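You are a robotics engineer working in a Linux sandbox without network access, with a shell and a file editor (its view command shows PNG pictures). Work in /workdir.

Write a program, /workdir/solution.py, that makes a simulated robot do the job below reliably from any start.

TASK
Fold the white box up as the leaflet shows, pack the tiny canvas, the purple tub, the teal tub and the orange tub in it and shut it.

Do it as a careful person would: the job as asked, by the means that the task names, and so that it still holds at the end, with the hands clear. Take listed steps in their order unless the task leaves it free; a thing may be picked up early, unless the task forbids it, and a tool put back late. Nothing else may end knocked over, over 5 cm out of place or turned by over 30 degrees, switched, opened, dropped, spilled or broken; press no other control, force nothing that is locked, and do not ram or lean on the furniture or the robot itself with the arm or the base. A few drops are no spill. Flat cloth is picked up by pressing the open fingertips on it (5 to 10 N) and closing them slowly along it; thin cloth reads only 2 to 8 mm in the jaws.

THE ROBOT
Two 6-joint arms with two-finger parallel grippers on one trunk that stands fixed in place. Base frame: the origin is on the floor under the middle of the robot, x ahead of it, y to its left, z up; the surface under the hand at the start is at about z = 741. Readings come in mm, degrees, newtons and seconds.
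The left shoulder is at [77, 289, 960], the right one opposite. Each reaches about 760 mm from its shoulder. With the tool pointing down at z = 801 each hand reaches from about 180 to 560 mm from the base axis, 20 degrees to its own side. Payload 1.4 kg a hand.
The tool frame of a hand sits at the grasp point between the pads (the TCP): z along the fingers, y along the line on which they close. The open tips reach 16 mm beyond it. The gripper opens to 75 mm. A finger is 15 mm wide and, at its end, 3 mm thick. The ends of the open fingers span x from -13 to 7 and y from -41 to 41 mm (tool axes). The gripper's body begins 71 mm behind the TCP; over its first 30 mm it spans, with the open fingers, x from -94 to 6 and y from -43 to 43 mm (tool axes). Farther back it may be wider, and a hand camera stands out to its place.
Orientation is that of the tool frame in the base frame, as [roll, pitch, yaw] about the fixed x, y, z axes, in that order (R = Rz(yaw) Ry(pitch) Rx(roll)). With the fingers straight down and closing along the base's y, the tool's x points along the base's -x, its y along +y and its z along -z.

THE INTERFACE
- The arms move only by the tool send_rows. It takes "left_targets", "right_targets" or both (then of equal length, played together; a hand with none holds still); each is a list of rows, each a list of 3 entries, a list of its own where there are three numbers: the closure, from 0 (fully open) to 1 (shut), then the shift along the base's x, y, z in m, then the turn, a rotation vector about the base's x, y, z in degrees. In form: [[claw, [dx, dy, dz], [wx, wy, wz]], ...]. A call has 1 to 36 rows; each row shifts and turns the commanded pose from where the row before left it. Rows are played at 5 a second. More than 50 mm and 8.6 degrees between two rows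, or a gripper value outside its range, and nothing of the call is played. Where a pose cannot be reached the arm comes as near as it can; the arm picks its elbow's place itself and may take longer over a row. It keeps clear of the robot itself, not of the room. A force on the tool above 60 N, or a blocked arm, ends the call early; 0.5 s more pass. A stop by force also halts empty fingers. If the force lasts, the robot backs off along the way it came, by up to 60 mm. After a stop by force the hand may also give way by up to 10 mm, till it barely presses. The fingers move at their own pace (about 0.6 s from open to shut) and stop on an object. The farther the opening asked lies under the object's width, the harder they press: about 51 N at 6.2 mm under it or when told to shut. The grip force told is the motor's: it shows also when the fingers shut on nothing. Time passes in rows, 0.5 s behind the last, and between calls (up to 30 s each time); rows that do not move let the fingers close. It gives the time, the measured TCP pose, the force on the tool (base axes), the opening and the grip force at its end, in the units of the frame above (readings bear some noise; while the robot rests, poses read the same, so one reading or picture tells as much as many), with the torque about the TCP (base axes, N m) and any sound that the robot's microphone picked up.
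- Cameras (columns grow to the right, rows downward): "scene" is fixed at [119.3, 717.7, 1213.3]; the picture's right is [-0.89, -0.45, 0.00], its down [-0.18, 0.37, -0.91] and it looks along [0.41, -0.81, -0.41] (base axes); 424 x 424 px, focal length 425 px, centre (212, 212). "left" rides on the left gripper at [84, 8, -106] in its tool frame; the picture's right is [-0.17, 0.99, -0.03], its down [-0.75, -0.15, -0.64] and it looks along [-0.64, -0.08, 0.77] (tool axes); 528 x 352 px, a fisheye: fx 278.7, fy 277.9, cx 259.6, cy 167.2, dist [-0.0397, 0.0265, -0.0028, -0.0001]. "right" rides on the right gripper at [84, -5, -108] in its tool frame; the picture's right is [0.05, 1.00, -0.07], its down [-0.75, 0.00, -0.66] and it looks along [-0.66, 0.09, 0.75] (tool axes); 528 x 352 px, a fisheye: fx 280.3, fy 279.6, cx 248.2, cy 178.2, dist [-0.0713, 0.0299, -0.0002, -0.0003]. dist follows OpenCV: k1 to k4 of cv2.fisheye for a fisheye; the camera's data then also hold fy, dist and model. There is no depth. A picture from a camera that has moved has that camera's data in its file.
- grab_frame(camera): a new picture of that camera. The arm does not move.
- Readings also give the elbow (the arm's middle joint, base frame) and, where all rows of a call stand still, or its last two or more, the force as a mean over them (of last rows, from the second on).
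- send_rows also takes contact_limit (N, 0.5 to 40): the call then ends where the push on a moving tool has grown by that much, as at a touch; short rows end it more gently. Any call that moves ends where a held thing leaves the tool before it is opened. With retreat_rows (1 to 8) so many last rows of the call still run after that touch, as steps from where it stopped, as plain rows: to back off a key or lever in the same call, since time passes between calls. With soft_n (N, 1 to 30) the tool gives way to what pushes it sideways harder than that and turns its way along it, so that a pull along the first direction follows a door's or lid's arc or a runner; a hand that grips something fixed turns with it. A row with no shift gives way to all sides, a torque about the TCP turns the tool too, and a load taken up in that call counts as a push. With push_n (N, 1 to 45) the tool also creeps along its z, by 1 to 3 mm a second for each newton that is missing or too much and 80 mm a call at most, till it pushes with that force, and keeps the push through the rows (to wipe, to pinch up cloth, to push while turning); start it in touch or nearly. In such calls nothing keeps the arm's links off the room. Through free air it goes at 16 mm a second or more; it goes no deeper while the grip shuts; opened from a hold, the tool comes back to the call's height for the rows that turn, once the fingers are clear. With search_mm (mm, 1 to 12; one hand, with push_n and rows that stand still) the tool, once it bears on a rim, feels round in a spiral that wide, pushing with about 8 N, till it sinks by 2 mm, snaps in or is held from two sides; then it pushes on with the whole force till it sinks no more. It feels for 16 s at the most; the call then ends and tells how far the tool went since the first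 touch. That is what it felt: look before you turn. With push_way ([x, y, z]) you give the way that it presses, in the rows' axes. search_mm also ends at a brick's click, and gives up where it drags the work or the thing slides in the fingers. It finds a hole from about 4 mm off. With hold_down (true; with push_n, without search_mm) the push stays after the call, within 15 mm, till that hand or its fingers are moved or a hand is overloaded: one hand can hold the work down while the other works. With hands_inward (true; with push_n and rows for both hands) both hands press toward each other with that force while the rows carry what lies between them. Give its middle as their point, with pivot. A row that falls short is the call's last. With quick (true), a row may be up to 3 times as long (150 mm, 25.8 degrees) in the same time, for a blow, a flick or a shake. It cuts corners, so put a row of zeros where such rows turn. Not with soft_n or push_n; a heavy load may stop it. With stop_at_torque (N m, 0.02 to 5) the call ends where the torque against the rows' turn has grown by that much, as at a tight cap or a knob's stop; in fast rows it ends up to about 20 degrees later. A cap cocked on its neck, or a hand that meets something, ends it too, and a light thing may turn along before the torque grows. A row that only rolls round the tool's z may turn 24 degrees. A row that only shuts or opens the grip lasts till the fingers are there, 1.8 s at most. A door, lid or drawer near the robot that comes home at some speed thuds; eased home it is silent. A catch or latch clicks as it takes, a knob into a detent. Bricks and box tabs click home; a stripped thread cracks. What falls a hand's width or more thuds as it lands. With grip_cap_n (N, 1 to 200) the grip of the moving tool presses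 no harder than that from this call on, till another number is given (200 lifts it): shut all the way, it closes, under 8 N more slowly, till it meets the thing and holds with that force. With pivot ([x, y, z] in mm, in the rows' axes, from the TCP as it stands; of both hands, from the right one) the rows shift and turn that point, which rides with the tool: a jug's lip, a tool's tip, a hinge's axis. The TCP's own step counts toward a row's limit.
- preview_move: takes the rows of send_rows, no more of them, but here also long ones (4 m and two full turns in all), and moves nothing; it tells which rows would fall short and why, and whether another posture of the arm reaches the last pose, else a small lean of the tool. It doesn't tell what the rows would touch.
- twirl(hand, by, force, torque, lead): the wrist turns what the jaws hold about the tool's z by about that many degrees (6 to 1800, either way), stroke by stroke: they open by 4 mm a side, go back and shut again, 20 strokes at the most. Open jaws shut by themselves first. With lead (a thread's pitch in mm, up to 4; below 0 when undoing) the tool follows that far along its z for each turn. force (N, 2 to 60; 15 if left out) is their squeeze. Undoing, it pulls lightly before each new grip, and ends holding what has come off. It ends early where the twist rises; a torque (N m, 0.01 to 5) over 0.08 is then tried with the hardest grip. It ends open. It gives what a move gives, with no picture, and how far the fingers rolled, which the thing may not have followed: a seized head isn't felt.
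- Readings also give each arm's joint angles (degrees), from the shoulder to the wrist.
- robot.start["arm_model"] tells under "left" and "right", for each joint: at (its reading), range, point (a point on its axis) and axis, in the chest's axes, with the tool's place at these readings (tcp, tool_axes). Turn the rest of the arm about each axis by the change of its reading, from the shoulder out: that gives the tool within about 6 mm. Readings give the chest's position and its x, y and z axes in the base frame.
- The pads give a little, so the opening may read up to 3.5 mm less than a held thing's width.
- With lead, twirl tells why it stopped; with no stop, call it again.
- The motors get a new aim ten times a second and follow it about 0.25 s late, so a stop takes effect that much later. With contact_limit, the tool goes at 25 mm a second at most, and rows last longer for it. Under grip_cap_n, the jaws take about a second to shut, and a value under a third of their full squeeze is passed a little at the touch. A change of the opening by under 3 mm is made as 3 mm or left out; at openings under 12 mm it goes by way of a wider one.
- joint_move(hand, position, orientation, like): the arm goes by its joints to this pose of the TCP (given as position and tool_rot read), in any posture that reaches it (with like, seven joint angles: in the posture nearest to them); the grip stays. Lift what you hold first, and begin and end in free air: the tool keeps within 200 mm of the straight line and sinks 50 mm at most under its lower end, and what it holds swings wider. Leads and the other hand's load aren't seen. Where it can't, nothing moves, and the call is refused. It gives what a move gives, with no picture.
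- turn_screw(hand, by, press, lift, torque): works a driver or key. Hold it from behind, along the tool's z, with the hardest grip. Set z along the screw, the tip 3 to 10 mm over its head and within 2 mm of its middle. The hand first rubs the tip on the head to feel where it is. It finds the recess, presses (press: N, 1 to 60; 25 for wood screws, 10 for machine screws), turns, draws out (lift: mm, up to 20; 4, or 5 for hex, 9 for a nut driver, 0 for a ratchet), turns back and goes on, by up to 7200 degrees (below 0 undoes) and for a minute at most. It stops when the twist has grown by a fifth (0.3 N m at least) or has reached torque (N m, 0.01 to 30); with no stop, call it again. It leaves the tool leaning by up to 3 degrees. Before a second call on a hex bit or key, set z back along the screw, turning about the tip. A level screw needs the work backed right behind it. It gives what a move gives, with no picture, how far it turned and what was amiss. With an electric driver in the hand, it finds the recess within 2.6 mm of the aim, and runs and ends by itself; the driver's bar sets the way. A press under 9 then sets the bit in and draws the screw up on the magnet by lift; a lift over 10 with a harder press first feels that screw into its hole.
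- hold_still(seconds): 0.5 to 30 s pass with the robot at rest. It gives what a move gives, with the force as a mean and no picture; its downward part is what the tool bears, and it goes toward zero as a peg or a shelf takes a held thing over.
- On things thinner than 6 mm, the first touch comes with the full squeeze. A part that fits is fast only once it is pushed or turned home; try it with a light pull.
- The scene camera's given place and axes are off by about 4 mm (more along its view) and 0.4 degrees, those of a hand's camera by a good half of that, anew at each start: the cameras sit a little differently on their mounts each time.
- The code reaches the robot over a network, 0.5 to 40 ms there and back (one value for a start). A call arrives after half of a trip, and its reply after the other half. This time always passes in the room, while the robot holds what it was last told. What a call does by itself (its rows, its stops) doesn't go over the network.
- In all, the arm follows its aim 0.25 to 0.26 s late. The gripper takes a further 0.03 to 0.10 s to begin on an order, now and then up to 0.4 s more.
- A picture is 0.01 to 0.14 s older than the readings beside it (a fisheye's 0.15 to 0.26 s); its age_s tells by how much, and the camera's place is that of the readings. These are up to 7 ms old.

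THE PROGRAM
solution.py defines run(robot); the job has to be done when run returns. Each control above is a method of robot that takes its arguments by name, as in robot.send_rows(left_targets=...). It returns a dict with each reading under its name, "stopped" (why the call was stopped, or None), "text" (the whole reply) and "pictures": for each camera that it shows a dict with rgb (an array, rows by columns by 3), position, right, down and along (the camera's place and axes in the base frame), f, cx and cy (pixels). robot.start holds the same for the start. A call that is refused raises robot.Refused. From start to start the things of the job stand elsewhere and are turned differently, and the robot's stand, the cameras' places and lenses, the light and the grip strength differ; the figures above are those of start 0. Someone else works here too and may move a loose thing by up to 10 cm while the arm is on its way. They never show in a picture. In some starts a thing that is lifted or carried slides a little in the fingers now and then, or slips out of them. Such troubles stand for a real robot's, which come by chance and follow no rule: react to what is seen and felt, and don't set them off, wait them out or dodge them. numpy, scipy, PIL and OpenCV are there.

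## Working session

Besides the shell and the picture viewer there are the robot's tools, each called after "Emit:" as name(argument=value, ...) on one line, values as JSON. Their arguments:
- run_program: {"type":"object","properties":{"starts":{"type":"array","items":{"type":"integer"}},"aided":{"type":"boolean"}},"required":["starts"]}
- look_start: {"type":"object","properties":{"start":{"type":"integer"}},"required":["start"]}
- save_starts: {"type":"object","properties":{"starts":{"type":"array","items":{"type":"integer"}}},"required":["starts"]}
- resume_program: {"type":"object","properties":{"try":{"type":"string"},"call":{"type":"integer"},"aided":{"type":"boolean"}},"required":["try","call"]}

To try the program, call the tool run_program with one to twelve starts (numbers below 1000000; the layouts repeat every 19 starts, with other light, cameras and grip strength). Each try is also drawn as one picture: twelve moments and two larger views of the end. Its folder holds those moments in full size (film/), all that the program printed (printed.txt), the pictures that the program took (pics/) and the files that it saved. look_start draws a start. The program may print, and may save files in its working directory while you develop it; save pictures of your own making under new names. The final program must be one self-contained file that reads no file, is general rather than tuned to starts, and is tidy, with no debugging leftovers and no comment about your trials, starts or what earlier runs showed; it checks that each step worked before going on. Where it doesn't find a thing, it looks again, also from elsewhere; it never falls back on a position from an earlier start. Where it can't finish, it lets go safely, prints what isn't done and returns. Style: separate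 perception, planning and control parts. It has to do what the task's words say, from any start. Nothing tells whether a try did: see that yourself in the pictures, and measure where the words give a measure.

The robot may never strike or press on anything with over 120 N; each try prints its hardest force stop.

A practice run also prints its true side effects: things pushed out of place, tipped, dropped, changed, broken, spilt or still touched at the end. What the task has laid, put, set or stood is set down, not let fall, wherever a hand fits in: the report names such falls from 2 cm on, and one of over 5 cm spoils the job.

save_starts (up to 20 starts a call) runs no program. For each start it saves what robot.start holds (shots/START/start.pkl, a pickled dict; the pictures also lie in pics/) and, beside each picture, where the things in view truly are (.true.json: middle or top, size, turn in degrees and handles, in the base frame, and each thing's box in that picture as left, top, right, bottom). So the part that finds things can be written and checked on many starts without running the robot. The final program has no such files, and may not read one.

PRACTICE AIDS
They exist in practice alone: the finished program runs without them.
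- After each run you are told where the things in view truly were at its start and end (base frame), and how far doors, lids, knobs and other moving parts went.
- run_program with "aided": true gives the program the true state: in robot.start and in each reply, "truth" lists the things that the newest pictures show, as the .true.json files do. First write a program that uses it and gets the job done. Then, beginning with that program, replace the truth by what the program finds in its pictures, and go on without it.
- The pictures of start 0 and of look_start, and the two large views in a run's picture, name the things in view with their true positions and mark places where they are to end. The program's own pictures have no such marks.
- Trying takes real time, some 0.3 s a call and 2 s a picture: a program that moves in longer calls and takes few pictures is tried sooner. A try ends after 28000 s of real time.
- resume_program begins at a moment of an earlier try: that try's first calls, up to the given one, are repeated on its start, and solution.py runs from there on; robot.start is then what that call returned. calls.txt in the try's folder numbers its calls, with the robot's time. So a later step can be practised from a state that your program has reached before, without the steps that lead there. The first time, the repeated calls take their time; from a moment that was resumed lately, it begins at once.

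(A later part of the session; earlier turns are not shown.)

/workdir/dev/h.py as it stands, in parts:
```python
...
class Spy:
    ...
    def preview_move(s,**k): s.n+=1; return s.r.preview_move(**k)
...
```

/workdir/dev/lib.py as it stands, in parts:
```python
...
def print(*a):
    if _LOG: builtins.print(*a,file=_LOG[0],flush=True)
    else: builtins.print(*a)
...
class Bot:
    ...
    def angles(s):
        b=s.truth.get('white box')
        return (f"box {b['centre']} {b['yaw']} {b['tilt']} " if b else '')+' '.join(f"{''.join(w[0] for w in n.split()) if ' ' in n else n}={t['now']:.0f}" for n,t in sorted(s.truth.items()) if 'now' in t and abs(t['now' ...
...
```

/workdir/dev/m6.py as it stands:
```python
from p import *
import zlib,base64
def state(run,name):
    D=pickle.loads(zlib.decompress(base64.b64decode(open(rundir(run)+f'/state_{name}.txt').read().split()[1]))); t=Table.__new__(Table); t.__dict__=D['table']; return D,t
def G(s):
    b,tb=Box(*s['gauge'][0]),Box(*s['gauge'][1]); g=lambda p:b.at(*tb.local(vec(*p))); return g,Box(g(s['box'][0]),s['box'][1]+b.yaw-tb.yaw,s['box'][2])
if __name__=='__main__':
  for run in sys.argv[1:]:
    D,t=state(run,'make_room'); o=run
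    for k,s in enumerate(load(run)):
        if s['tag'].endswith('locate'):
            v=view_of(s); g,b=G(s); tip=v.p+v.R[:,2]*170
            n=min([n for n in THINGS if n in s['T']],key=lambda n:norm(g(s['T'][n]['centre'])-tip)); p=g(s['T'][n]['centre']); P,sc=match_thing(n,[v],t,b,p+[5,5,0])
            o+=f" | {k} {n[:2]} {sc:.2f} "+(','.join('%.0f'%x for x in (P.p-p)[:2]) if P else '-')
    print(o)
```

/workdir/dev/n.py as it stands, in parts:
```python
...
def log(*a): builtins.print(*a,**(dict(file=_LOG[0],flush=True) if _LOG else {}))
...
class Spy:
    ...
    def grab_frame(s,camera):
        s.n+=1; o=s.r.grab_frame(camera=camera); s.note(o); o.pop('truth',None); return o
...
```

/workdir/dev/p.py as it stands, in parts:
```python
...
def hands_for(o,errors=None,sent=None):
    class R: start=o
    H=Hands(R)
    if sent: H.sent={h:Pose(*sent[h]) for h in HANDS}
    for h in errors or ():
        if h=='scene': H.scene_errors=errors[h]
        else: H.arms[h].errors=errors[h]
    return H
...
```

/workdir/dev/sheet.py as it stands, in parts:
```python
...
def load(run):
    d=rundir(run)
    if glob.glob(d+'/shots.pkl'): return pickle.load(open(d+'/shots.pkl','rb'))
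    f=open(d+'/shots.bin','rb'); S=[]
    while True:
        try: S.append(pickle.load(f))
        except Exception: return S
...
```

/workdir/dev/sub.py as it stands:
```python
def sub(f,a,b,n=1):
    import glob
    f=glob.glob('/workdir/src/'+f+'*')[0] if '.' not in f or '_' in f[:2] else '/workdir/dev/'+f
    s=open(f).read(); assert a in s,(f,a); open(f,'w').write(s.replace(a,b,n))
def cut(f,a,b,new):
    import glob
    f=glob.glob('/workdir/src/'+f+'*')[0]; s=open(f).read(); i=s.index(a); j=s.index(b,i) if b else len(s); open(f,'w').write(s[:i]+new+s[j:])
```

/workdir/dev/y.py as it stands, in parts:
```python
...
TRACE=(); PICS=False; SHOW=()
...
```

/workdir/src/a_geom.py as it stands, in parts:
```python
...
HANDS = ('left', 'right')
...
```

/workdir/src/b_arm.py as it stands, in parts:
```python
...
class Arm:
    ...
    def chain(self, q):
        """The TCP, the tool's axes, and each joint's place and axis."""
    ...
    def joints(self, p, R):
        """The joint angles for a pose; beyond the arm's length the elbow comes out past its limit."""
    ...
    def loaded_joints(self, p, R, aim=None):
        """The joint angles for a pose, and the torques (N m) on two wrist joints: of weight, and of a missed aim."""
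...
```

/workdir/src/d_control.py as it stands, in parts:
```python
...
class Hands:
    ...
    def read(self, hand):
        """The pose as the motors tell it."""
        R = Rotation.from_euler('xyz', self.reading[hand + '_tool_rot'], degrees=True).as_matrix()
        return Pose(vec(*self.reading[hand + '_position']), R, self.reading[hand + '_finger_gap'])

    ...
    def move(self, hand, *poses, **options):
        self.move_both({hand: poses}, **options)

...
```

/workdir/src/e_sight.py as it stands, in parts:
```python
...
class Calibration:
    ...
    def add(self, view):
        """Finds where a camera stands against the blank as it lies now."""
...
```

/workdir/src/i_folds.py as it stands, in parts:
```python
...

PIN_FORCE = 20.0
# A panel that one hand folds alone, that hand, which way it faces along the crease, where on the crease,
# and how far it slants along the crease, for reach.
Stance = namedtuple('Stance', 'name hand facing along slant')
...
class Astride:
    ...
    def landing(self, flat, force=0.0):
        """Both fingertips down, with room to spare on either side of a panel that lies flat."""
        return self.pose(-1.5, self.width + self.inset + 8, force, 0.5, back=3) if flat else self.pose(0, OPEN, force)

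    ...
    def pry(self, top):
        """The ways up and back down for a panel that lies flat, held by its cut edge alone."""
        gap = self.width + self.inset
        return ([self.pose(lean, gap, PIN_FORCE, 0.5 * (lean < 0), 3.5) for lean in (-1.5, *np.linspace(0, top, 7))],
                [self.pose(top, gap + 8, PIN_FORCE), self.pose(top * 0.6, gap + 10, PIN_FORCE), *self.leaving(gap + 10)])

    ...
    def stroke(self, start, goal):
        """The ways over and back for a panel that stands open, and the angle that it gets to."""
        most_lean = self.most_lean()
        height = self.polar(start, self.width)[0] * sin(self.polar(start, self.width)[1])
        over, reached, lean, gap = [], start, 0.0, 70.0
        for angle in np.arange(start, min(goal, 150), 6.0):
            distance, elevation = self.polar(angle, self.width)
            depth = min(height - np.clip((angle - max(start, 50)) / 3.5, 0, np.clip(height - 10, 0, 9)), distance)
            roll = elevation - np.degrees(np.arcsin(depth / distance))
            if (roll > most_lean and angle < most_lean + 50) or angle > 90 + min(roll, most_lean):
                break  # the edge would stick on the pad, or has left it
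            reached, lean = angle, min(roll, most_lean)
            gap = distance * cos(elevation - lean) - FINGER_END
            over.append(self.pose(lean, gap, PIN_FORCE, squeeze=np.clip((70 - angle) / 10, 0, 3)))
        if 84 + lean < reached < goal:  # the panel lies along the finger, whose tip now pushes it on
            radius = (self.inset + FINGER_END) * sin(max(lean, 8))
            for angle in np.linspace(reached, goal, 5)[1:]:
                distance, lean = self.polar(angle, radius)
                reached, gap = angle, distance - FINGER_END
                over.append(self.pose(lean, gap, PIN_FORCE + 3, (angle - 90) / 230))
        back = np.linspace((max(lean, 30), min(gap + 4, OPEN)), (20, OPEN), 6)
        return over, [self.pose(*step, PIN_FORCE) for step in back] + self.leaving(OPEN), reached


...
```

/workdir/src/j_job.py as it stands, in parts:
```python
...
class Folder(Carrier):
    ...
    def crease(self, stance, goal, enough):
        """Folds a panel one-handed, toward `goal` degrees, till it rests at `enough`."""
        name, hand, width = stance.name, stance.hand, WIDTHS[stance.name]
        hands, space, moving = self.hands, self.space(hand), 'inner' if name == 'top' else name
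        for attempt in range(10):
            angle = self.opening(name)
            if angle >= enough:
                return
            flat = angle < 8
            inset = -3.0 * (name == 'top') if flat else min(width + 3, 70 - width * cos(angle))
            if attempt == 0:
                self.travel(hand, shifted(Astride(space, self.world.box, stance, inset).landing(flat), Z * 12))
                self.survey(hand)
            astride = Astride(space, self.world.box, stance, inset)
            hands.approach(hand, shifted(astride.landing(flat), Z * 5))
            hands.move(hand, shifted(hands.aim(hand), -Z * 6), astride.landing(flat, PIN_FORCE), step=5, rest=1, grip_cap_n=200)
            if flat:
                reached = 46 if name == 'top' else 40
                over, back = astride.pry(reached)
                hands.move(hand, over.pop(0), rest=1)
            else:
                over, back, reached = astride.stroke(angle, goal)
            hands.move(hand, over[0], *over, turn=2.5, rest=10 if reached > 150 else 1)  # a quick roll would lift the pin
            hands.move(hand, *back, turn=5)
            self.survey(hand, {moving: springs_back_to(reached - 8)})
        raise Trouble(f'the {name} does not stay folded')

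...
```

```bash
cd /workdir/dev && ./L
```

```text
== 0
look_round #0 t0 | work 395,65,743 box 418,15,743
make_room #33 t67 | purp r36 637,-115>600,-136 c4 off 0,0,0 e0,-1 | teal l50 727,182>612,188 c5 off 12,-3,0 e-9,0 | tiny r45 609,37>624,-268 c4 off 2,-2,0 e0,-1 | oran l50 675,1>624,272 c5 off 4,4,0 e-3,-6
fold_first_side #108 t189 | * fs l -45 24 56 | s29 418,15/2 e-1,-2 | s32 418,15/2 e0,-3 fs=14 | #129 ['stops so far: 1, the hardest at 60 N', 'stopped in row 4 (left hand): the force on the tool passed its limit at 60 N (the readings are from after the stop); the command
ERR #129 k32 Trouble('a move ended early: stopped in row 4 (left hand): the force on the tool passed its limit at 60 N (the readings are from after the stop); the commanded pose is now the measured one') fold_first_side:1636 _cr2:1911 crease:1601 move:428 move_both:432 play:438 _sd:1929 send:493 play:438 _sd:1929 send:495
== 2
look_round #0 t0 | work 385,65,751 box 398,262,751
make_room #33 t69 | tiny r24 590,-73>612,-184 c2 off 3,6,1 e0,-4 | oran r45 637,35>564,-268 c4 off 56,361,1 e2,10
fold_first_side #52 t110 | * ns l 0 0 44 | s24 398,262/8 e-1,0 | s27 399,262/8 e-1,1 ns=6 | s30 399,262/8 e-1,1 ns=19 | s33 401,261/8 e-1,1 ns=27 
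draw_box #80 t152 | s36 391,80/2 e0,0 ns=49 | s39 390,62/-1 e0,-1 ns=50 
calibrate #109 t196
fold_sides #135 t250 | * ns l 0 24 48 | s54 389,61/-1 e0,-1 | s57 389,61/-1 e-1,-2 ns=71 | * fs l -45 0 56 | s60 389,61/-1 e4,2 | s63 387,61/-0 e1,0 fs=12 | s66 385,60/-0 e0,-1 fs=32 | s69 385,60/-0 e1,-1 fs=76 | s72 385,60/-0 e1,-1 fs=98(-22) ffe=-45(+45) fbe=-45(+45) LOST | s75 385,60/-0 e0,1 ns=92 nfe=-37(+37) nbe=-38(+35) 
fold_back_ears #204 t370 | s78 385,60/-0 e1,1 fbe=-45(+45) | s81 385,60/-0 e-1,1 fbe=-45(+45) | s84 387,62/1 e1,2 fbe=-32(+32) 
ERR #238 k84 Trouble('the far back ear does not stay folded in') fold_back_ears:1673 fold_ear:1657
== 4
look_round #0 t0 | work 380,65,742 box 396,184,742
make_room #33 t68 | teal r0 568,-190>576,-244 c1 off 0,1,0 e-1,-1 | tiny r24 576,-74>540,-340 c2 off 1,0,0 e-1,0 | purp l24 589,170>600,212 c2 off -1,0,0 e0,-2 | oran r45 581,93>444,-388 c4 off 135,480,2 e2,0 | oran r45 581,92>444,-388 c4 off 0,0,0 e-1,-1
fold_first_side #113 t202 | * fs l -45 0 56 | s33 396,184/34 e1,0 | s36 397,185/34 e0,1 fs=16 | s39 397,185/34 e-1,-1 fs=39 
draw_box #136 t237 | s42 382,65/2 e-6,-1 fs=50 
calibrate #152 t261
fold_sides #178 t314 | * ns l 0 12 36 | s57 381,65/2 e0,-2 | s60 380,65/2 e1,-3 ns=13 | s63 380,65/2 e1,-2 ns=30 | s66 380,65/2 e1,-2 flap=0(-12) ns=33 | s69 380,65/2 e1,-2 flap=0(-7) ns=36 | s72 379,65/2 e2,-2 flap=0(-8) ns=71 | * fs l -45 0 56 | s75 379,65/2 e-1,0 | s78 379,65/2 e2,0 fs=74 | s81 379,65/2 e-4,2 fs=97(+3) ffe=-44(+46) fbe=-44(+17) | s84 379,65/2 e0,1 ns=93 nfe=-39(+39) nbe=-40(+12) 
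fold_back_ears #259 t441 | s87 380,65/2 e1,0 fbe=-18 | s90 381,63/2 e0,2 fbe=104 | s93 381,63/2 e-1,1 nbe=90 
fold_front_ears #293 t508 | * top l -35 0 48 | s96 381,64/2 e0,1 | s99 381,64/2 e0,1 inner=13 | s102 381,64/2 e0,-2 ffe=-44(+134) | s105 381,64/2 e0,-1 ffe=42 | s108 380,65/2 e1,0 back=-7(+6) ffe=88 | s111 375,62/4 e6,3 ns=76(+15) nfe=-9(-30) LOST | s114 391,31/-12 e-16,31 nfe=81(-90) LOST
fold_front #360 t624 | s117 391,32/-12 e0,0 | #387 ['heard: click, click']
ERR #387 k117 Trouble('the left hand cannot reach [354. 120. 781.]') fold_front:1721 move:428 move_both:432 motor_poses:470
== 11
look_round #0 t0 | work 380,65,746 box 375,137,746 orange tub
make_room #33 t67 | tiny r0 518,-329>516,-364 c0 off -2,2,0 e0,-1 | purp l0 557,153>564,224 c1 off 0,0,0 e1,3 | teal r24 562,-133>588,-136 c2 off -3,1,0 e2,-1 | oran l24 571,52>588,104 c2 off -2,3,0 e3,-3
fold_first_side #120 t204 | * fs l 0 0 56 | s32 375,137/2 e0,-3 | s35 373,137/2 e0,-3 fs=13 | s38 355,135/2 e-1,-2 fs=32 
draw_box #145 t244 | s41 368,65/3 e5,-1 fs=50 | s44 371,68/0 e-3,-4 fs=50 
calibrate #178 t299
fold_sides #204 t352 | * ns l 45 12 48 | s59 370,67/0 e0,0 | s62 370,67/0 e-2,0 inner=-0(+8) fw=0(+10) ns=5(-5) | s65 367,67/1 e-1,0 ns=26 | s68 383,63/-1 e-1,1 ns=26 | s71 386,63/-2 e1,2 ns=35 | s74 391,62/-3 e1,1 ns=70 | * fs l 0 12 56 | s77 392,62/-3 e1,0 | s80 396,62/-4 e1,-1 fs=73 | s83 396,62/-4 e1,-1 fs=93 ffe=-23 fbe=-23 | s86 445,50/-17 e-48,11 ns=21(+50) nfe=0 nbe=0 LOST | s89 446,50/-17 e0,0 ns=20(+4) nfe=0 nbe=0 | s92 446,50/-17 e0,0 ns=20(+4) nfe=0 nbe=0 
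ERR #322 k92 Trouble('the near side does not stay upright') fold_sides:1645 press_side:1624
```

```bash
cd /workdir/runs && for s in 2 4 11; do echo == $s; grep -B1 press_side 061_start$s/trace.txt | grep -v "^--" | awk '{$2="";$NF="";print}' | grep -v "g74\|g75" | head -13; done; echo; tail -12 061_start0/trace.txt
```

```text
== 2
#182  travel:1336 l 106.5,25.0,40.6 g0.0/0 f40 F-2,1,0 
#183  press_side:1614 l 50.1,25.8,26.9 g0.0/0 f41 F2,-1,4 
#184  press_side:1617 l 42.7,25.2,8.4 g0.0/0 f40 F7,1,14 
#185  press_side:1617 l 37.7,28.6,-0.5 g0.0/0 f40 F7,0,28 
#186  press_side:1618 l 43.8,28.4,8.5 g0.0/0 f41 F1,-2,15 
#187  press_side:1619 l 105.7,23.8,38.5 g0.0/0 f40 F-4,1,0 
#188  rise:444 l 105.9,24.6,83.0 g0.0/0 f40 F0,1,-1 
#193  travel:1336 l -112.6,22.0,37.1 g0.0/0 f45 F1,-1,0 
#194  press_side:1614 l -52.9,20.7,29.8 g0.0/0 f44 F-3,1,4 
#195  press_side:1617 l -52.5,20.1,19.3 g0.0/0 f44 F0,0,11 
#196  press_side:1617 l -49.6,20.3,10.3 g0.0/0 f44 F0,0,15 
#197  press_side:1618 l -49.3,20.5,12.0 g0.0/0 f44 F0,-2,6 
#198  press_side:1619 l -110.0,25.4,38.1 g0.0/0 f45 F1,-1,-2 
== 4
#237  travel:1336 l 110.4,26.6,38.9 g0.0/0 f34 F-3,1,0 
#238  press_side:1614 l 53.6,25.5,27.8 g0.0/0 f35 F3,0,3 
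#239  press_side:1617 l 45.5,27.5,12.3 g0.0/0 f34 F4,3,14 
#240  press_side:1617 l 42.9,29.7,6.1 g0.0/0 f34 F5,1,26 
#241  press_side:1618 l 46.5,27.8,11.3 g0.0/0 f35 F0,-1,9 
#242  press_side:1619 l 107.7,24.6,39.0 g0.0/0 f34 F-2,0,0 
#243  rise:444 l 106.8,26.4,84.4 g0.0/0 f35 F-2,2,-1 
#248  travel:1336 l -114.0,25.3,38.4 g0.0/0 f33 F0,0,1 
#249  press_side:1614 l -53.0,22.5,30.2 g0.0/0 f33 F-2,-1,2 
#250  press_side:1617 l -49.5,21.4,20.2 g0.0/0 f33 F-1,3,11 
#251  press_side:1617 l -46.1,21.9,11.3 g0.0/0 f33 F-2,3,12 
#252  press_side:1618 l -45.1,21.4,13.6 g0.0/0 f33 F-2,0,3 
#253  press_side:1619 l -109.3,25.9,38.4 g0.0/0 f34 F1,0,0 
== 11
#279  travel:1336 l 115.9,25.3,30.7 g0.0/0 f42 F-2,1,-1 
#280  press_side:1614 l 60.4,25.8,21.6 g0.0/0 f41 F4,-2,5 
#281  press_side:1617 l 52.1,28.9,7.8 g0.0/0 f41 F3,-1,28 
#282  press_side:1617 l 50.0,30.9,2.2 g0.0/0 f42 F3,-2,41 
#283  press_side:1618 l 57.7,29.7,9.5 g0.0/0 f42 F-2,-4,21 
#284  press_side:1619 l 113.7,24.1,30.7 g0.0/0 f42 F-5,3,0 
#285  rise:444 l 112.0,24.0,72.4 g0.0/0 f43 F5,-2,0 
#290  travel:1336 l -116.2,30.6,28.0 g0.0/0 f42 F-4,1,4 
#291  press_side:1614 l -45.7,23.2,22.3 g0.0/0 f42 F-2,1,0 
#292  press_side:1617 l -47.2,20.9,1.6 g0.0/0 f41 F-2,-1,10 
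#293  press_side:1617 l -50.9,25.9,-6.0 g0.0/0 f41 F-11,-2,39 
#294  press_side:1618 l -48.6,24.8,-3.8 g0.0/0 f41 F-9,-4,30 
#295  press_side:1619 l -101.9,24.4,30.7 g0.0/0 f42 F1,0,1 

#116 k29 settle:462 l 81.3,35.8,8.3 144.4,35.8,6.8 g60.2/60 f0 F-2,2,-1 q24,68,0,48,55,66,-64
#117 k29 crease:1594 l 78.0,36.6,-1.1 140.7,36.3,-3.4 g59.8/60 f0 F0,1,23 q24,68,0,49,54,67,-64
#118 k29 crease:1598 l 80.1,37.0,-0.8 133.2,37.1,-3.1 g50.2/48 f7 F1,-1,23 q24,68,0,50,54,67,-64
#119 k29 crease:1601 l 83.3,35.6,2.2 121.8,35.7,35.1 g47.7/48 f12 F6,-2,14 q32,43,0,114,-21,87,-67
#120 k29 crease:1602 l 83.2,36.1,7.9 147.9,35.6,11.6 g61.8/62 f0 F-2,1,-1 q24,63,0,58,46,69,-64
#124 k32 approach:449 l 64.3,34.9,9.8 142.2,34.6,10.1 g74.9/75 f0 F1,1,-1 q25,63,0,58,49,67,-64
#125 k32 settle:462 l 65.8,34.7,10.2 143.7,34.5,10.5 g74.9/75 f0 F-2,1,1 q24,63,0,57,49,67,-64
#126 k32 settle:462 l 64.2,36.4,8.7 142.1,36.3,8.6 g74.9/75 f0 F1,-1,0 q24,63,0,58,49,67,-64
#127 k32 crease:1594 l 61.7,36.2,0.4 139.6,35.7,-0.7 g74.9/75 f0 F-2,-1,25 q24,64,0,58,48,68,-64
#129 k32 crease:1601 l 60.1,37.5,1.9 98.9,36.9,44.6 g54.7/54 f0 F1,0,2 q35,41,0,125,-38,93,-68
#129 k32 crease:1601 r 116.6,-241.7,181.5 39.7,-239.2,181.8 g73.9/75 f0 F0,0,0 q6,39,0,62,76,66,-84
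#129 k32 crease:1601 l 60.1,37.5,1.9 98.9,36.9,44.6 g54.7/54 f0 F1,0,2 q35,41,0,125,-38,93,-68
```

```bash
cd /workdir/dev && cat > m12.py <<'E'
from m6 import *
np.set_printoptions(precision=2)
for run in ['61:0','61:2','61:4','61:11','59:5','59:7','59:15']:
  try: S=load(run)
  except Exception as e: continue
  for h in HANDS:
    D=[];F=[];seen=set();P=[]
    for s in S:
        if s['n']==0 or any(w in s['tag'] for w in('ear','front','press')): continue
        H=hands_for(s['o'],None,s['sent']); a=H.arms[h]; r=H.read(h); key=tuple(np.round(H.sent[h].p))
        if key in seen: continue
        seen.add(key); q,tq=a.loaded_joints(r.p,r.R); d=q-a.joints(*H.sent[h][:2])
        if abs(d).max()>4: continue
        _,_,at,ax=a.chain(q); w=at[4]+r.R[:,2]*30; out=np.cross(ax[1],Z)
        D.append(d); F.append([(at[2]-at[1])@out/1000,(w-at[2])@out/1000,*tq]); P.append(r.p-H.sent[h].p)
    D,F=np.array(D),np.array(F)
    g=np.c_[F[:,0]*1.6+F[:,1],F[:,1],F[:,2],F[:,3]]; c=(g*D[:,1:5]).sum(0)/(g*g).sum(0)
    print(run,h[0],len(D),'mean',D.mean(0),'sd',D.std(0),'c',c,'res',(D[:,1:5]-g*c).std(0),'dz %.1f %.1f'%(np.mean(P,0)[2],np.std(P,0)[2]))
E
python3 m12.py
```

```text
61:0 l 16 mean [ 0.07 -0.02  0.09 -0.11  0.04  0.06] sd [0.2  0.37 0.58 0.37 0.24 0.31] c [-0.06  0.3  -0.04  0.89] res [0.37 0.58 0.38 0.22] dz -0.2 1.1
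61:0 r 16 mean [ 0.08  0.1  -0.17  0.06  0.05  0.05] sd [0.21 0.2  0.4  0.36 0.19 0.23] c [ 0.16 -0.56 -0.14  0.75] res [0.21 0.4  0.33 0.17] dz 0.2 1.4
61:2 l 27 mean [ 0.03  0.04 -0.14  0.21 -0.12 -0.06] sd [0.15 0.32 0.37 0.39 0.48 0.29] c [ 0.07 -0.59  0.45 -0.01] res [0.32 0.37 0.4  0.48] dz 0.3 1.9
61:2 r 24 mean [ 0.02 -0.06  0.17 -0.16  0.03  0.01] sd [0.12 0.43 0.84 0.56 0.21 0.22] c [-0.19  0.74 -0.38  1.01] res [0.43 0.84 0.55 0.15] dz -0.3 0.9
61:4 l 29 mean [ 0.    0.16 -0.23  0.11 -0.03  0.13] sd [0.19 0.29 0.49 0.35 0.29 0.25] c [ 0.39 -1.07  0.21  0.37] res [0.28 0.49 0.35 0.29] dz -0.3 1.0
61:4 r 27 mean [ 0.01  0.09 -0.14  0.12  0.04  0.12] sd [0.13 0.24 0.45 0.39 0.18 0.3 ] c [ 0.16 -0.55  0.27  0.63] res [0.24 0.45 0.38 0.16] dz -0.1 1.1
61:11 l 29 mean [-0.03  0.48  0.08 -0.19 -0.23 -0.21] sd [0.17 0.75 0.81 1.01 0.85 0.51] c [ 0.82  0.41 -0.24  0.2 ] res [0.8  0.81 1.02 0.85] dz -3.0 3.4
61:11 r 24 mean [ 0.02 -0.1   0.26 -0.18  0.04  0.01] sd [0.21 0.28 0.5  0.41 0.24 0.31] c [-0.29  1.02 -0.14  0.81] res [0.27 0.5  0.42 0.21] dz -0.4 1.1
59:7 l 23 mean [-0.05 -0.25  0.21  0.09  0.04  0.06] sd [0.23 0.49 0.87 0.63 0.2  0.29] c [-0.52  0.88  0.49  0.59] res [0.5  0.87 0.61 0.19] dz 0.5 1.5
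59:7 r 33 mean [-0.13  0.16 -0.1   0.13 -0.34 -0.18] sd [0.31 0.76 1.07 1.15 0.59 0.38] c [ 0.3  -0.51  0.32 -0.99] res [0.77 1.07 1.14 0.59] dz -0.4 1.2
59:15 l 14 mean [ 0.12  0.13 -0.08  0.04  0.1   0.17] sd [0.15 0.26 0.46 0.37 0.25 0.24] c [ 0.25 -0.3   0.18  0.33] res [0.27 0.46 0.35 0.24] dz -0.6 0.9
59:15 r 25 mean [ 0.02 -0.01  0.08 -0.06 -0.2   0.19] sd [0.15 0.51 0.44 0.52 0.71 0.36] c [-0.09  0.33 -0.25 -2.21] res [0.51 0.44 0.5  0.68] dz 0.1 4.2
```

```bash
cd /workdir/dev && cat > m13.py <<'E'
from m6 import *
S=load('61:11'); h='left'; seen=set()
for s in S:
    H=hands_for(s['o'],None,s['sent']); a=H.arms[h]; r=H.read(h); key=tuple(np.round(H.sent[h].p))
    if key in seen: continue
    seen.add(key); q=a.joints(r.p,r.R); print(s['n'],s['tag'][-22:],'dp',r.p-H.sent[h].p,'dq',q-a.joints(*H.sent[h][:2]),'F',s['o'][h+'_contact_force'])
E
python3 m13.py | cut -c1-150; grep -n "left$\|left q" ../runs/061_start11/trace.txt | cut -c1-100
```

```text
0 look_round dp [0. 0. 0.] dq [0. 0. 0. 0. 0. 0.] F [-1.1, -0.2, 0.0]
2 look_round/look_from dp [ 0.5 -2.6  0.6] dq [ 0.2  0.6 -0.9  0.6 -0.2  0.5] F [-0.8, 0.0, -0.9]
6 look_round/look_from dp [0.8 0.5 0.4] dq [-0.2 -0.  -0.1 -0.  -0.   0. ] F [1.0, 0.1, 0.1]
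10 look_round/look_from dp [-0.   0.8  0.8] dq [-0.1 -0.1 -0.   0.1 -0.1  0.1] F [-0.8, 0.5, -0.5]
14 look_round/look_from dp [-0.7  0.6 -0.9] dq [-0.   0.2 -0.2  0.5  0.1 -0.1] F [1.1, 0.1, -0.1]
18 look_round/look_from dp [-0.9  1.5 -0.1] dq [-0.3  0.   0.   0.2 -0.  -0. ] F [-0.6, 0.0, -0.8]
23 look_round/look_from dp [ 0.7 -1.   0.9] dq [-0.1  0.2 -0.6  0.4 -0.3 -0.5] F [0.7, 1.0, 0.5]
26 look_round/look_from dp [ 1.8 -0.8  0.3] dq [ 0.4  0.4 -0.5  0.1  0.4  0.7] F [-0.4, 1.1, -1.0]
29 look_round/look_from dp [-0.3  0.8 -0.6] dq [-0.1  0.2 -0.1  0.1  0.1  0.1] F [-0.8, 0.0, 0.5]
36 make_room/search dp [-0.3 -3.3  2.6] dq [ 0.4  0.2 -1.   1.2  0.   0.4] F [-2.0, 1.1, -0.3]
39 make_room/search dp [2.6 1.7 0.9] dq [-0.   0.5 -0.7  0.1  0.2 -0.1] F [1.2, -0.2, -0.2]
61 ake_room/_c/carry/spot dp [-1.3 -2.9  0.2] dq [ 0.3 -0.5  1.  -0.6 -0.2  0.6] F [-2.9, 1.0, -0.6]
80 ake_room/_c/carry/spot dp [-0.6  1.1 -1.1] dq [-0.1 -0.7  1.6 -1.   0.2  0.1] F [2.3, -0.9, -0.1]
101 ake_room/_c/carry/spot dp [-1.1  0.3  0. ] dq [-0.1 -0.4  0.8 -0.4 -0.4 -0. ] F [-1.4, 1.1, 0.2]
120 ake_room/_c/carry/spot dp [-0.9  3.7 -0.4] dq [-0.3 -0.3  0.6 -0.1 -0.1 -0.3] F [-0.5, 0.6, -0.1]
124 _cr2/crease/_sv/survey dp [-3.5  0.  -1.7] dq [ 0.1 -0.6  1.6 -1.  -0.1  0.4] F [-0.8, 1.4, 1.0]
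133 _cr2/crease/_sv/survey dp [0.1 1.2 0.8] dq [-0.  -0.2  0.2 -0.1  0.3 -0.1] F [2.3, -1.7, -1.0]
143 _cr2/crease/_sv/survey dp [ 0.6  0.9 -4.4] dq [-0.1  1.3 -1.4  1.1 -0.  -1. ] F [3.8, -1.6, 4.9]
159 draw_box/_sv/survey dp [-5.1 -2.9 -8.4] dq [ 1.  -1.9  5.5 -5.5  1.2  0.6] F [-0.1, 0.5, 0.9]
176 draw_box/_sv/survey dp [-6.1 -0.3 -8.7] dq [-0.2  1.5 -1.1  1.3 -1.8 -0.3] F [1.7, -1.6, -0.5]
181 calibrate/look_from dp [-4.5 -1.  -8.1] dq [-0.4  0.3  2.9 -4.1 -1.9 -0.3] F [0.1, 0.9, -0.6]
183 calibrate/look_from dp [-4.6 -0.6 -9.6] dq [-0.2  1.2 -0.6  1.5 -1.8  0.5] F [0.3, -2.8, -0.8]
185 calibrate/look_from dp [-4.6 -0.3 -7.5] dq [-0.2  1.8 -0.3  0.5 -1.3 -0.8] F [-1.3, 0.6, 0.3]
187 calibrate/look_from dp [-5.6 -1.2 -9.5] dq [-0.2  1.8 -0.6  0.7 -2.  -0.7] F [2.4, -0.7, -1.1]
189 calibrate/look_from dp [-5.2 -0.5 -7.8] dq [-0.2 -2.6  5.9 -5.6 -1.8 -1.2] F [-1.9, 0.8, 0.4]
191 calibrate/look_from dp [ -6.4   0.2 -11.3] dq [ 0.8 -1.5  5.5 -6.1  0.8  0.4] F [1.2, -1.6, -1.2]
207 _cr2/crease/_sv/survey dp [-5.6 -1.2 -5.6] dq [-0.2  1.3 -0.2  0.1 -2.2 -0.7] F [0.7, -0.1, 0.6]
217 _cr2/crease/_sv/survey dp [-4.5  0.9 -5.2] dq [-0.1  1.5 -0.5  0.7 -1.  -0.1] F [-1.2, -0.1, 15.4]
228 _cr2/crease/_sv/survey dp [-0.6  0.9 -5.7] dq [-0.1  1.3 -0.  -0.6 -0.2 -0.4] F [0.5, -0.5, 12.8]
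238 _cr2/crease/_sv/survey dp [-0.7 -1.1 -5.8] dq [-0.   1.6 -0.6 -0.2 -0.5 -0.1] F [-0.4, -0.4, 15.1]
248 _cr2/crease/_sv/survey dp [-2.2  3.5 -5.2] dq [ 0.3  0.6  0.7 -0.8  0.8 -0.3] F [-1.9, -0.8, 8.8]
258 _cr2/crease/_sv/survey dp [-0.   1.  -5.3] dq [ 0.2  0.7  0.5 -1.3  0.6 -0.5] F [-2.4, 0.2, 5.1]
263 _cr2/crease/_sv/survey dp [ 4.1 -0.6 -4.1] dq [ 0.1 -0.   1.2 -2.3  0.8 -0.9] F [-1.9, 0.4, 0.0]
273 _cr2/crease/_sv/survey dp [ 5.7  0.1 -2.6] dq [ 0.   0.1  0.7 -2.   1.1 -1.1] F [2.1, -1.1, 3.7]
287 /press_side/_sv/survey dp [  3.6  -0.8 -11. ] dq [ 0.2 -0.1  2.9 -3.6  1.  -1.1] F [0.6, -0.3, 0.4]
298 /press_side/_sv/survey dp [ 4.4 -1.5 -7.9] dq [ 0.2  1.2  0.8 -2.6  1.2 -0.9] F [-0.4, -0.8, 0.1]
309 /press_side/_sv/survey dp [ 3.4 -1.  -8.9] dq [ 0.2  0.6  1.8 -3.6  0.9 -1.1] F [-0.2, 0.0, -0.6]
```

```bash
cd /workdir/runs/061_start11; sed -n '/^#138 /,/^#150 /p' trace.txt | cut -c1-120; grep -n "^14[0-3]\b\|^ *14[0-3]" calls.txt | cut -c1-250; grep -h "left the tool" ../0*/log.txt ../0*/printed.txt | sed 's/[0-9]\+/N/g' | sort | uniq -c | sort -rn | head -5 | cut -c1-420
```

```text
#138 k35 settle:462 l 65.9,-2.7,6.9 143.9,-3.0,7.4 g75.0/75 f0 F-2,1,0 q26,55,0,73,51,90,-62
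#139 k35 crease:1594 l 62.2,0.9,0.5 140.2,0.8,-0.5 g75.0/75 f0 F0,1,23 q26,56,0,73,50,89,-62
#141 k35 crease:1601 l 64.9,2.3,-3.5 99.7,1.3,39.9 g52.6/54 f0 F-5,0,32 q40,38,0,133,-34,120,-62
#141 k35 crease:1601 r 119.0,-241.7,183.7 41.1,-238.8,183.6 g75.0/75 f0 F-2,0,-1 q22,35,0,67,68,66,-68
#141 k35 crease:1601 l 64.9,2.3,-3.5 99.7,1.3,39.9 g52.6/54 f0 F-5,0,32 q40,38,0,133,-34,120,-62
#142 k35 crease:1602 l 65.3,-0.9,3.1 143.1,-2.2,5.8 g74.8/75 f0 F4,-2,5 q27,53,0,76,47,91,-63
#146 k38 travel:1336 r -16.7,-548.3,154.1 -40.9,-474.1,154.2 g75.0/75 f0 F3,0,1 q-15,4,0,115,49,82,-36
#147 k38 travel:1336 l 142.0,26.1,30.7 84.2,26.7,42.8 g56.0/56 f0 F-1,0,0 q12,53,0,71,68,87,102
#148 k38 approach:449 l 135.8,25.9,9.6 78.1,26.3,21.8 g56.0/56 f0 F0,0,0 q12,53,0,75,63,87,103
#149 k38 settle:462 l 137.5,27.3,9.9 79.8,27.6,22.1 g56.0/56 f0 F-2,0,0 q12,53,0,75,64,87,103
#150 k38 draw_box:1541 l 119.3,23.5,22.3 108.5,23.5,25.1 g8.1/0 f54 F3,1,18 q11,57,0,67,70,85,102
140:140 239.4 s send_rows
141:141 240.5 s send_rows
142:142 243.5 s send_rows
143:143 243.5 s grab_frame
      6 #N ['stopped in row N (left hand): the held thing left the tool; the commanded pose is now the measured one']
      1 a move ended early: stopped in row N (left hand): the held thing left the tool; the commanded pose is now the measured one
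```

```bash
cd /workdir/dev && cat > /tmp/ex.py <<'E'
UNTIL='fold_first_side'; TRACE=['crease']; PICS=['right']; SHOW=['far side']
_sr=Spy.send_rows
def _sr2(s,**k):
    o=_sr(s,**k)
    if o['stopped']:
        log('ROWS',len(k['left_targets']),o['text'].replace('\n',' ; ')[:900]); s.grab_frame('right'); log(s.angles['far side'])
        for row in ([0,[0,0,0],[0,0,0]],[0,[0,0,1.5],[0,0,0]]):
            p=s.r.preview_move(left_targets=[row]); log({a:b for a,b in p.items() if a not in('truth','pictures') and 'right' not in a})
    return o
Spy.send_rows=_sr2
E
./rs 61 11 fold_first_side "$(cat /tmp/ex.py)"
```

```text
call 120
```

Emit:
resume_program(try="061_start11", call=120, aided=true)

```text
start 11: the program ran to its end; ended at 243 s after 36 calls; force stops 0; side effects: kit box is still touched; picture: runs/062_start11/film.png
truly, at the start (base frame, mm): white box middle [379.0, 136.0, 748.0], turned -178.0 degrees; tiny canvas middle [520.0, -329.0, 756.0], turned -7.0 degrees; white box inside top [380.0, 135.0, 749.0], turned -178.0 degrees; purple tub middle [561.0, 151.0, 763.0], turned 79.0 degrees; teal tub middle [564.0, -135.0, 763.0], turned 59.0 degrees; orange tub middle [572.0, 44.0, 763.0], turned -57.0 degrees; white box right side middle [267.0, 133.0, 748.0], turned to -0.0 degrees (shut 90.0, open 0.0); white box right back ear middle [271.0, 28.0, 748.0], turned to 0.0 degrees (shut 90.0, open 0.0); white box back wall middle [382.0, 30.0, 748.0], turned to -0.0 degrees (shut 90.0, open 0.0); white box right front ear middle [265.0, 239.0, 748.0], turned to -0.0 degrees (shut 90.0, open 0.0); white box front wall middle [376.0, 242.0, 748.0], turned to -0.0 degrees (shut 90.0, open 0.0); white box right lid wing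 middle [283.0, -78.0, 748.0], turned to 0.0 degrees (shut 90.0, open 0.0); white box lid flap middle [388.0, -170.0, 748.0], turned to 0.0 degrees (shut 90.0, open 0.0); white box wall top middle [376.0, 270.0, 748.0], turned to -0.0 degrees (shut 90.0, open 0.0); white box lid middle [385.0, -72.0, 748.0], turned to 0.0 degrees (shut 90.0, open 0.0); white box left side middle [492.0, 139.0, 748.0], turned to -0.0 degrees (shut 90.0, open 0.0)
truly, at the end (base frame, mm): white box middle [370.0, 135.0, 748.0], turned -178.0 degrees; tiny canvas middle [517.0, -364.0, 756.0], turned -8.0 degrees; white box inside top [370.0, 134.0, 749.0], turned -178.0 degrees; purple tub middle [569.0, 222.0, 763.0], turned 87.0 degrees; teal tub middle [589.0, -137.0, 763.0], turned 58.0 degrees; orange tub middle [591.0, 105.0, 763.0], turned -51.0 degrees; white box left side middle [477.0, 139.0, 763.0], turned to 34.9 degrees (shut 90.0, open 0.0); white box left back ear middle [480.0, 34.0, 763.0], turned to 0.0 degrees (shut 90.0, open 0.0); white box left front ear middle [473.0, 245.0, 763.0], turned to 0.0 degrees (shut 90.0, open 0.0); white box back wall middle [373.0, 30.0, 748.0], turned to 0.0 degrees (shut 90.0, open 0.0); white box front wall middle [366.0, 241.0, 748.0], turned to 0.2 degrees (shut 90.0, open 0.0); white box wall top middle [366.0, 269.0, 748.0], turned to -0.0 degrees (shut 90.0, open 0.0); white box left lid wing middle [479.0, -73.0, 748.0], turned to 0.0 degrees (shut 90.0, open 0.0); white box inner wall middle [365.0, 297.0, 749.0], turned to -0.0 degrees (shut 90.0, open 0.0); white box lid middle [376.0, -72.0, 748.0], turned to -0.0 degrees (shut 90.0, open 0.0); white box lid flap middle [379.0, -170.0, 748.0], turned to 0.0 degrees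 (shut 90.0, open 0.0)
truly, parts that move: white box right side turns from 90 (shut) to 0 (open) degrees: -0 at the start, -0 to -0 on the way, 0 at the end; white box right back ear turns from 90 (shut) to 0 (open) degrees: 0 at the start, 0 to 0 on the way, 0 at the end; white box back wall turns from 90 (shut) to 0 (open) degrees: -0 at the start, -0 to 0.1 on the way, 0 at the end; white box right front ear turns from 90 (shut) to 0 (open) degrees: -0 at the start, -0 to -0 on the way, -0 at the end; white box front wall turns from 90 (shut) to 0 (open) degrees: -0 at the start, -0 to 0.2 on the way, 0.2 at the end; white box right lid wing turns from 90 (shut) to 0 (open) degrees: 0 at the start, 0 to 0 on the way, 0 at the end; white box lid flap turns from 90 (shut) to 0 (open) degrees: 0 at the start, 0 to 0 on the way, 0 at the end; white box wall top turns from 90 (shut) to 0 (open) degrees: -0 at the start, -0 to -0 on the way, -0 at the end
```

```bash
cd /workdir/dev && ./L | cut -c1-900
```

```text
== 11
fold_first_side #120 t204 | * fs l 0 0 56 | s3 375,137/2 e0,-3 
#128 k4 approach:449 l 79.5,-3.5,6.1 142.6,-3.7,4.9 g60.1/60 f0 F-1,1,0 fs=-0
#131 k5 crease:1594 l 80.0,-0.7,-1.4 142.6,-0.8,-3.2 g59.6/60 f0 F4,-1,25 fs=0
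#133 k6 crease:1598 l 80.3,-2.3,-0.6 136.2,-2.6,-2.7 g52.9/48 f26 F2,0,24 fs=0
#135 k7 crease:1601 l 86.5,-1.5,0.7 124.6,-1.7,33.0 g46.9/48 f0 F0,-1,21 fs=16
#137 k8 crease:1602 l 85.0,-2.3,6.6 150.3,-2.5,10.0 g62.4/62 f0 F-1,1,-1 fs=12 | s11 374,138/2 e1,-3 fs=12 
#142 k12 approach:449 l 65.8,-2.4,7.6 143.8,-2.3,7.7 g75.0/75 f0 F-2,1,1 fs=12
#144 k13 crease:1594 l 62.0,-0.1,0.7 140.0,0.0,0.0 g75.0/75 f0 F0,-1,23 fs=12
34.9
{'stopped': None, 'text': 'every row is in reach', 'every row is in reach': ''}
{'stopped': None, 'text': 'left hand would fall short: row 1 (row 1: joint 4 at its end (1 is at the shoulder); short by 1041.0 mm and 0.0 degrees; no clear posture reaches the last pose from here)', 'left hand would fall short': 'row 1 (row 1: joint 4 at its end (1 is at the shoulder); short by 1041.0 mm and 0.0 degrees; no clear posture reaches the last pose from here)'}
#148 k14 crease:1601 l 72.2,1.7,-3.1 107.5,0.7,41.1 g53.6/54 f0 F-2,0,30 fs=35
#148 k14 crease:1601 r 127.3,-241.5,183.3 49.3,-238.9,183.1 g75.0/75 f0 F-2,-1,-1 fs=35
#149 k15 crease:1601 l 72.2,1.7,-3.1 107.5,0.7,41.1 g53.6/54 f0 F-2,0,30 fs=35
#151 k16 crease:1602 l 74.1,-0.6,2.5 151.9,-2.3,5.2 g74.8/75 f0 F0,0,6 fs=35 | s19 365,137/2 e-1,-3 fs=35 
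END #154 t242 real 55
```

```bash
cd /workdir/dev && python3 - <<'E'
from sub import *
sub('i',"0.5 * (lean < 0), 3.5)","0.5 * (lean < 0), 9)")
sub('i',"squeeze=np.clip((70 - angle) / 10, 0, 3)","squeeze=np.clip((60 + lean - angle) / 3, 0, 7)")
sub('i',"PIN_FORCE = 20.0\n","PIN_FORCE = 20.0\nEDGE_FORCE = 10.0  # of the jaws on a panel's cut edge: less than the pin's friction\n")
sub('j',"astride.landing(flat, PIN_FORCE), step=5, rest=1, grip_cap_n=200)","astride.landing(flat, PIN_FORCE), step=5, rest=1, grip_cap_n=EDGE_FORCE)")
sub('j',"hands.move(hand, over.pop(0), rest=1)","hands.move(hand, over.pop(0), rest=3)")
E
cat > /tmp/ex.py <<'E'
UNTIL='fold_first_side'; TRACE=['crease']; PICS=['right']; SHOW=['far side']
E
./rs 61 11 fold_first_side "$(cat /tmp/ex.py)"; grep -n "cap=" *.py | cut -c1-200 | head
```

```text
call 120
g.py:27:def lift(d,H,name,F=18,dd=0,top=40,cap=200,z=65):
```

Emit:
resume_program(try="061_start11", call=120, aided=true)

```text
start 11: the program ran to its end; ended at 242 s after 33 calls; force stops 0; side effects: the hand isn't clear of kit box; picture: runs/063_start11/film.png
truly, at the start (base frame, mm): white box middle [379.0, 136.0, 748.0], turned -178.0 degrees; tiny canvas middle [520.0, -329.0, 756.0], turned -7.0 degrees; white box inside top [380.0, 135.0, 749.0], turned -178.0 degrees; purple tub middle [561.0, 151.0, 763.0], turned 79.0 degrees; teal tub middle [564.0, -135.0, 763.0], turned 59.0 degrees; orange tub middle [572.0, 44.0, 763.0], turned -57.0 degrees; white box right side middle [267.0, 133.0, 748.0], turned to -0.0 degrees (shut 90.0, open 0.0); white box right back ear middle [271.0, 28.0, 748.0], turned to 0.0 degrees (shut 90.0, open 0.0); white box back wall middle [382.0, 30.0, 748.0],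 turned to -0.0 degrees (shut 90.0, open 0.0); white box right front ear middle [265.0, 239.0, 748.0], turned to -0.0 degrees (shut 90.0, open 0.0); white box front wall middle [376.0, 242.0, 748.0], turned to -0.0 degrees (shut 90.0, open 0.0); white box right lid wing middle [283.0, -78.0, 748.0], turned to 0.0 degrees (shut 90.0, open 0.0); white box lid flap middle [388.0, -170.0, 748.0], turned to 0.0 degrees (shut 90.0, open 0.0); white box wall top middle [376.0, 270.0, 748.0], turned to -0.0 degrees (shut 90.0, open 0.0); white box lid middle [385.0, -72.0, 748.0], turned to 0.0 degrees (shut 90.0, open 0.0); white box left side middle [492.0, 139.0, 748.0], turned to -0.0 degrees (shut 90.0, open 0.0)
truly, at the end (base frame, mm): white box middle [373.0, 136.0, 748.0], turned -178.0 degrees; tiny canvas middle [517.0, -364.0, 756.0], turned -8.0 degrees; white box inside top [373.0, 135.0, 749.0], turned -178.0 degrees; purple tub middle [569.0, 222.0, 763.0], turned 87.0 degrees; teal tub middle [589.0, -137.0, 763.0], turned 58.0 degrees; orange tub middle [591.0, 105.0, 763.0], turned -51.0 degrees; white box left side middle [479.0, 139.0, 765.0], turned to 39.8 degrees (shut 90.0, open 0.0); white box left back ear middle [482.0, 34.0, 765.0], turned to 0.0 degrees (shut 90.0, open 0.0); white box left front ear middle [476.0, 246.0, 765.0], turned to 0.0 degrees (shut 90.0, open 0.0); white box back wall middle [376.0, 31.0, 748.0], turned to 0.0 degrees (shut 90.0, open 0.0); white box front wall middle [370.0, 242.0, 748.0], turned to 0.0 degrees (shut 90.0, open 0.0); white box wall top middle [369.0, 270.0, 748.0], turned to 0.0 degrees (shut 90.0, open 0.0); white box inner wall middle [369.0, 298.0, 748.0], turned to 0.0 degrees (shut 90.0, open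 0.0); white box left lid wing middle [482.0, -72.0, 748.0], turned to 0.0 degrees (shut 90.0, open 0.0); white box lid middle [379.0, -71.0, 748.0], turned to -0.0 degrees (shut 90.0, open 0.0); white box lid flap middle [382.0, -169.0, 748.0], turned to 0.0 degrees (shut 90.0, open 0.0)
truly, parts that move: white box right side turns from 90 (shut) to 0 (open) degrees: -0 at the start, -0 to -0 on the way, 0 at the end; white box right back ear turns from 90 (shut) to 0 (open) degrees: 0 at the start, 0 to 0 on the way, 0 at the end; white box back wall turns from 90 (shut) to 0 (open) degrees: -0 at the start, -0 to -0 on the way, 0 at the end; white box right front ear turns from 90 (shut) to 0 (open) degrees: -0 at the start, -0 to -0 on the way, -0 at the end; white box front wall turns from 90 (shut) to 0 (open) degrees: -0 at the start, -0 to 0.1 on the way, 0 at the end; white box right lid wing turns from 90 (shut) to 0 (open) degrees: 0 at the start, 0 to 0 on the way, 0 at the end; white box lid flap turns from 90 (shut) to 0 (open) degrees: 0 at the start, 0 to 0 on the way, 0 at the end; white box wall top turns from 90 (shut) to 0 (open) degrees: -0 at the start, -0 to -0 on the way, 0 at the end
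```

```bash
cd /workdir/dev && ./L | cut -c1-200 | head -30
```

```text
== 11
fold_first_side #120 t204 | * fs l 0 0 56 | s3 375,137/2 e0,-4 
#128 k4 approach:449 l 78.8,-4.2,5.6 141.8,-4.5,4.2 g60.1/60 f0 F-2,0,0 fs=-0
#133 k5 crease:1595 l 78.7,-0.5,-0.8 141.5,-0.7,-3.0 g59.8/60 f0 F1,-1,25 fs=0
#135 k6 crease:1599 l 77.8,-0.8,-1.4 135.7,-1.1,-3.6 g54.9/43 f7 F3,-1,25 fs=0
#137 k7 crease:1602 l 79.5,-0.3,-2.6 122.1,-0.5,32.9 g52.5/43 f7 F0,0,25 fs=45
#139 k8 crease:1603 l 82.5,-2.2,6.9 147.6,-2.5,10.7 g62.2/62 f0 F-2,1,1 fs=18 | s11 376,138/2 e2,-3 fs=18 
#144 k12 approach:449 l 66.2,-2.7,7.5 144.2,-2.6,7.9 g75.0/75 f0 F-2,0,0 fs=18
#146 k13 crease:1595 l 62.3,0.2,0.7 140.3,0.2,0.0 g75.0/75 f0 F-1,0,23 fs=18
#148 k14 crease:1602 l 73.5,-3.2,3.5 102.9,-2.7,45.6 g48.3/46 f8 F3,1,20 fs=83
#150 k15 crease:1603 l 72.9,-2.2,5.8 150.4,-2.2,10.2 g74.6/75 f0 F-1,0,0 fs=40 | s18 369,138/2 e1,-3 fs=40 
END #153 t242 real 53
```

```bash
cd /workdir/runs/061_start4; sed -n '/^#337 /,/^#390 /p' trace.txt | awk '{$2="";$NF="";print}' | cut -c1-120
```

```text
(no output)
```

```bash
cd /workdir/dev; cat > tr <<'E'
#!/bin/bash
# tr RUN START FROM TO
awk -v a=$3 -v b=$4 '{n=substr($1,2)+0; if(n>=a&&n<=b){$2="";$NF="";print}}' ../runs/$(printf %03d $1)_start$2/trace.txt | sed -E 's/:[0-9]+ / /; s/\.[0-9]([, ])/\1/g; s/ +/ /g' | uniq
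E
chmod +x tr; ./tr 61 4 335 390
```

```text
#335 rise l 58,55,71 54,87,70 g30.0/30 f0 F-2,1,-1 
#336 fold_ear l 61,32,73 51,109,70 g74.7/75 f0 F2,0,0 
#340 travel l -78,85,66 -130,120,67 g59.7/60 f0 F1,-1,0 
#341 fold_ear l -67,105,36 g0.0/0 f34 F-1,1,1 
#342 fold_ear l -74,47,36 g0.0/0 f34 F1,-1,0 
#343 fold_ear l -53,72,36 g0.0/0 f34 F0,0,0 
#344 fold_ear l -55,57,36 -51,90,36 g30.0/30 f0 F0,0,0 
#345 rise l -54,57,69 -50,90,69 g30.0/30 f0 F0,1,-1 
#346 fold_ear l -56,35,70 -47,112,70 g74.7/75 f0 F0,0,-1 
#350 travel l -77,90,62 -129,127,62 g59.7/60 f0 F1,0,-1 
#351 fold_ear l -78,107,35 -91,115,37 g12.3/0 f50 F-6,2,4 
#352 fold_ear l -45,34,39 g1.2/0 f50 F6,-2,8 
#353 fold_ear l -21,62,40 g0.9/0 f50 F7,2,13 
#354 fold_ear l -52,57,36 -48,90,37 g30.0/30 f0 F2,0,3 
#355 rise l -54,58,70 -50,91,70 g30.0/30 f0 F0,0,0 
#356 fold_ear l -57,35,71 -47,112,72 g75.0/75 f0 F0,0,0 
#360 lift_off r 8,-150,26 g0.0/0 f37 F0,0,-1 
#361 travel r -10,-40,8 g0.0/0 f37 F-2,-2,1 
#362 press r -13,-39,-0 g0.0/0 f36 F0,0,22 
#366 travel l -53,205,16 g0.0/0 f37 F0,-1,0 
#367 approach l -53,204,8 g0.0/0 f37 F-1,0,0 
#368 fold_front l -54,185,7 g0.0/0 f37 F1,1,0 
#369 push_along l -53,153,32 g0.0/0 f37 F2,2,-1 
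#370 push_along l -52,140,56 g0.0/0 f37 F2,2,-1 
#371 push_along l -52,109,77 g0.0/0 f37 F2,1,-1 
#372 push_along l -51,78,83 -51,108,68 g30.0/30 f0 F-1,1,0 
#373 push_along l -51,55,79 -51,111,63 g54.9/55 f0 F-2,1,2 
#374 push_along l -52,50,73 -52,108,67 g54.9/55 f0 F1,0,1 
#375 push_along l -51,49,69 -52,107,68 g54.9/55 f0 F0,2,3 
#376 push_along l -52,47,66 -52,105,65 g54.9/55 f0 F0,0,4 
#377 push_along l -52,46,60 -52,104,59 g54.9/55 f0 F-1,0,5 
#378 push_along l -52,46,55 -52,99,54 g50.1/50 f0 F2,0,11 
#379 push_along l -51,49,44 -52,97,44 g45.0/45 f0 F-1,0,6 
#380 push_along l -52,50,39 -52,89,39 g36.0/36 f0 F1,0,7 
#381 push_along l -52,53,33 -52,82,32 g26.1/26 f1 F-1,-1,7 
#383 fold_front l -56,67,31 -56,83,31 g13.2/13 f1 F-3,0,4 
#383 fold_front r -13,-40,-1 g0.0/0 f37 F0,0,25 
#383 fold_front l -56,67,31 -56,83,31 g13.2/13 f1 F-3,0,4 
#384 fold_front l -56,73,30 -56,82,30 g6.3/0 f8 F-1,1,2 
#385 fold_front l -59,73,26 -59,82,26 g6.0/0 f7 F3,-2,19 
#386 fold_front l -59,73,24 -59,83,24 g6.3/0 f8 F-2,1,24 
#387 fold_front l -61,74,22 -61,84,22 g6.3/0 f9 F1,-1,28 click click 
```

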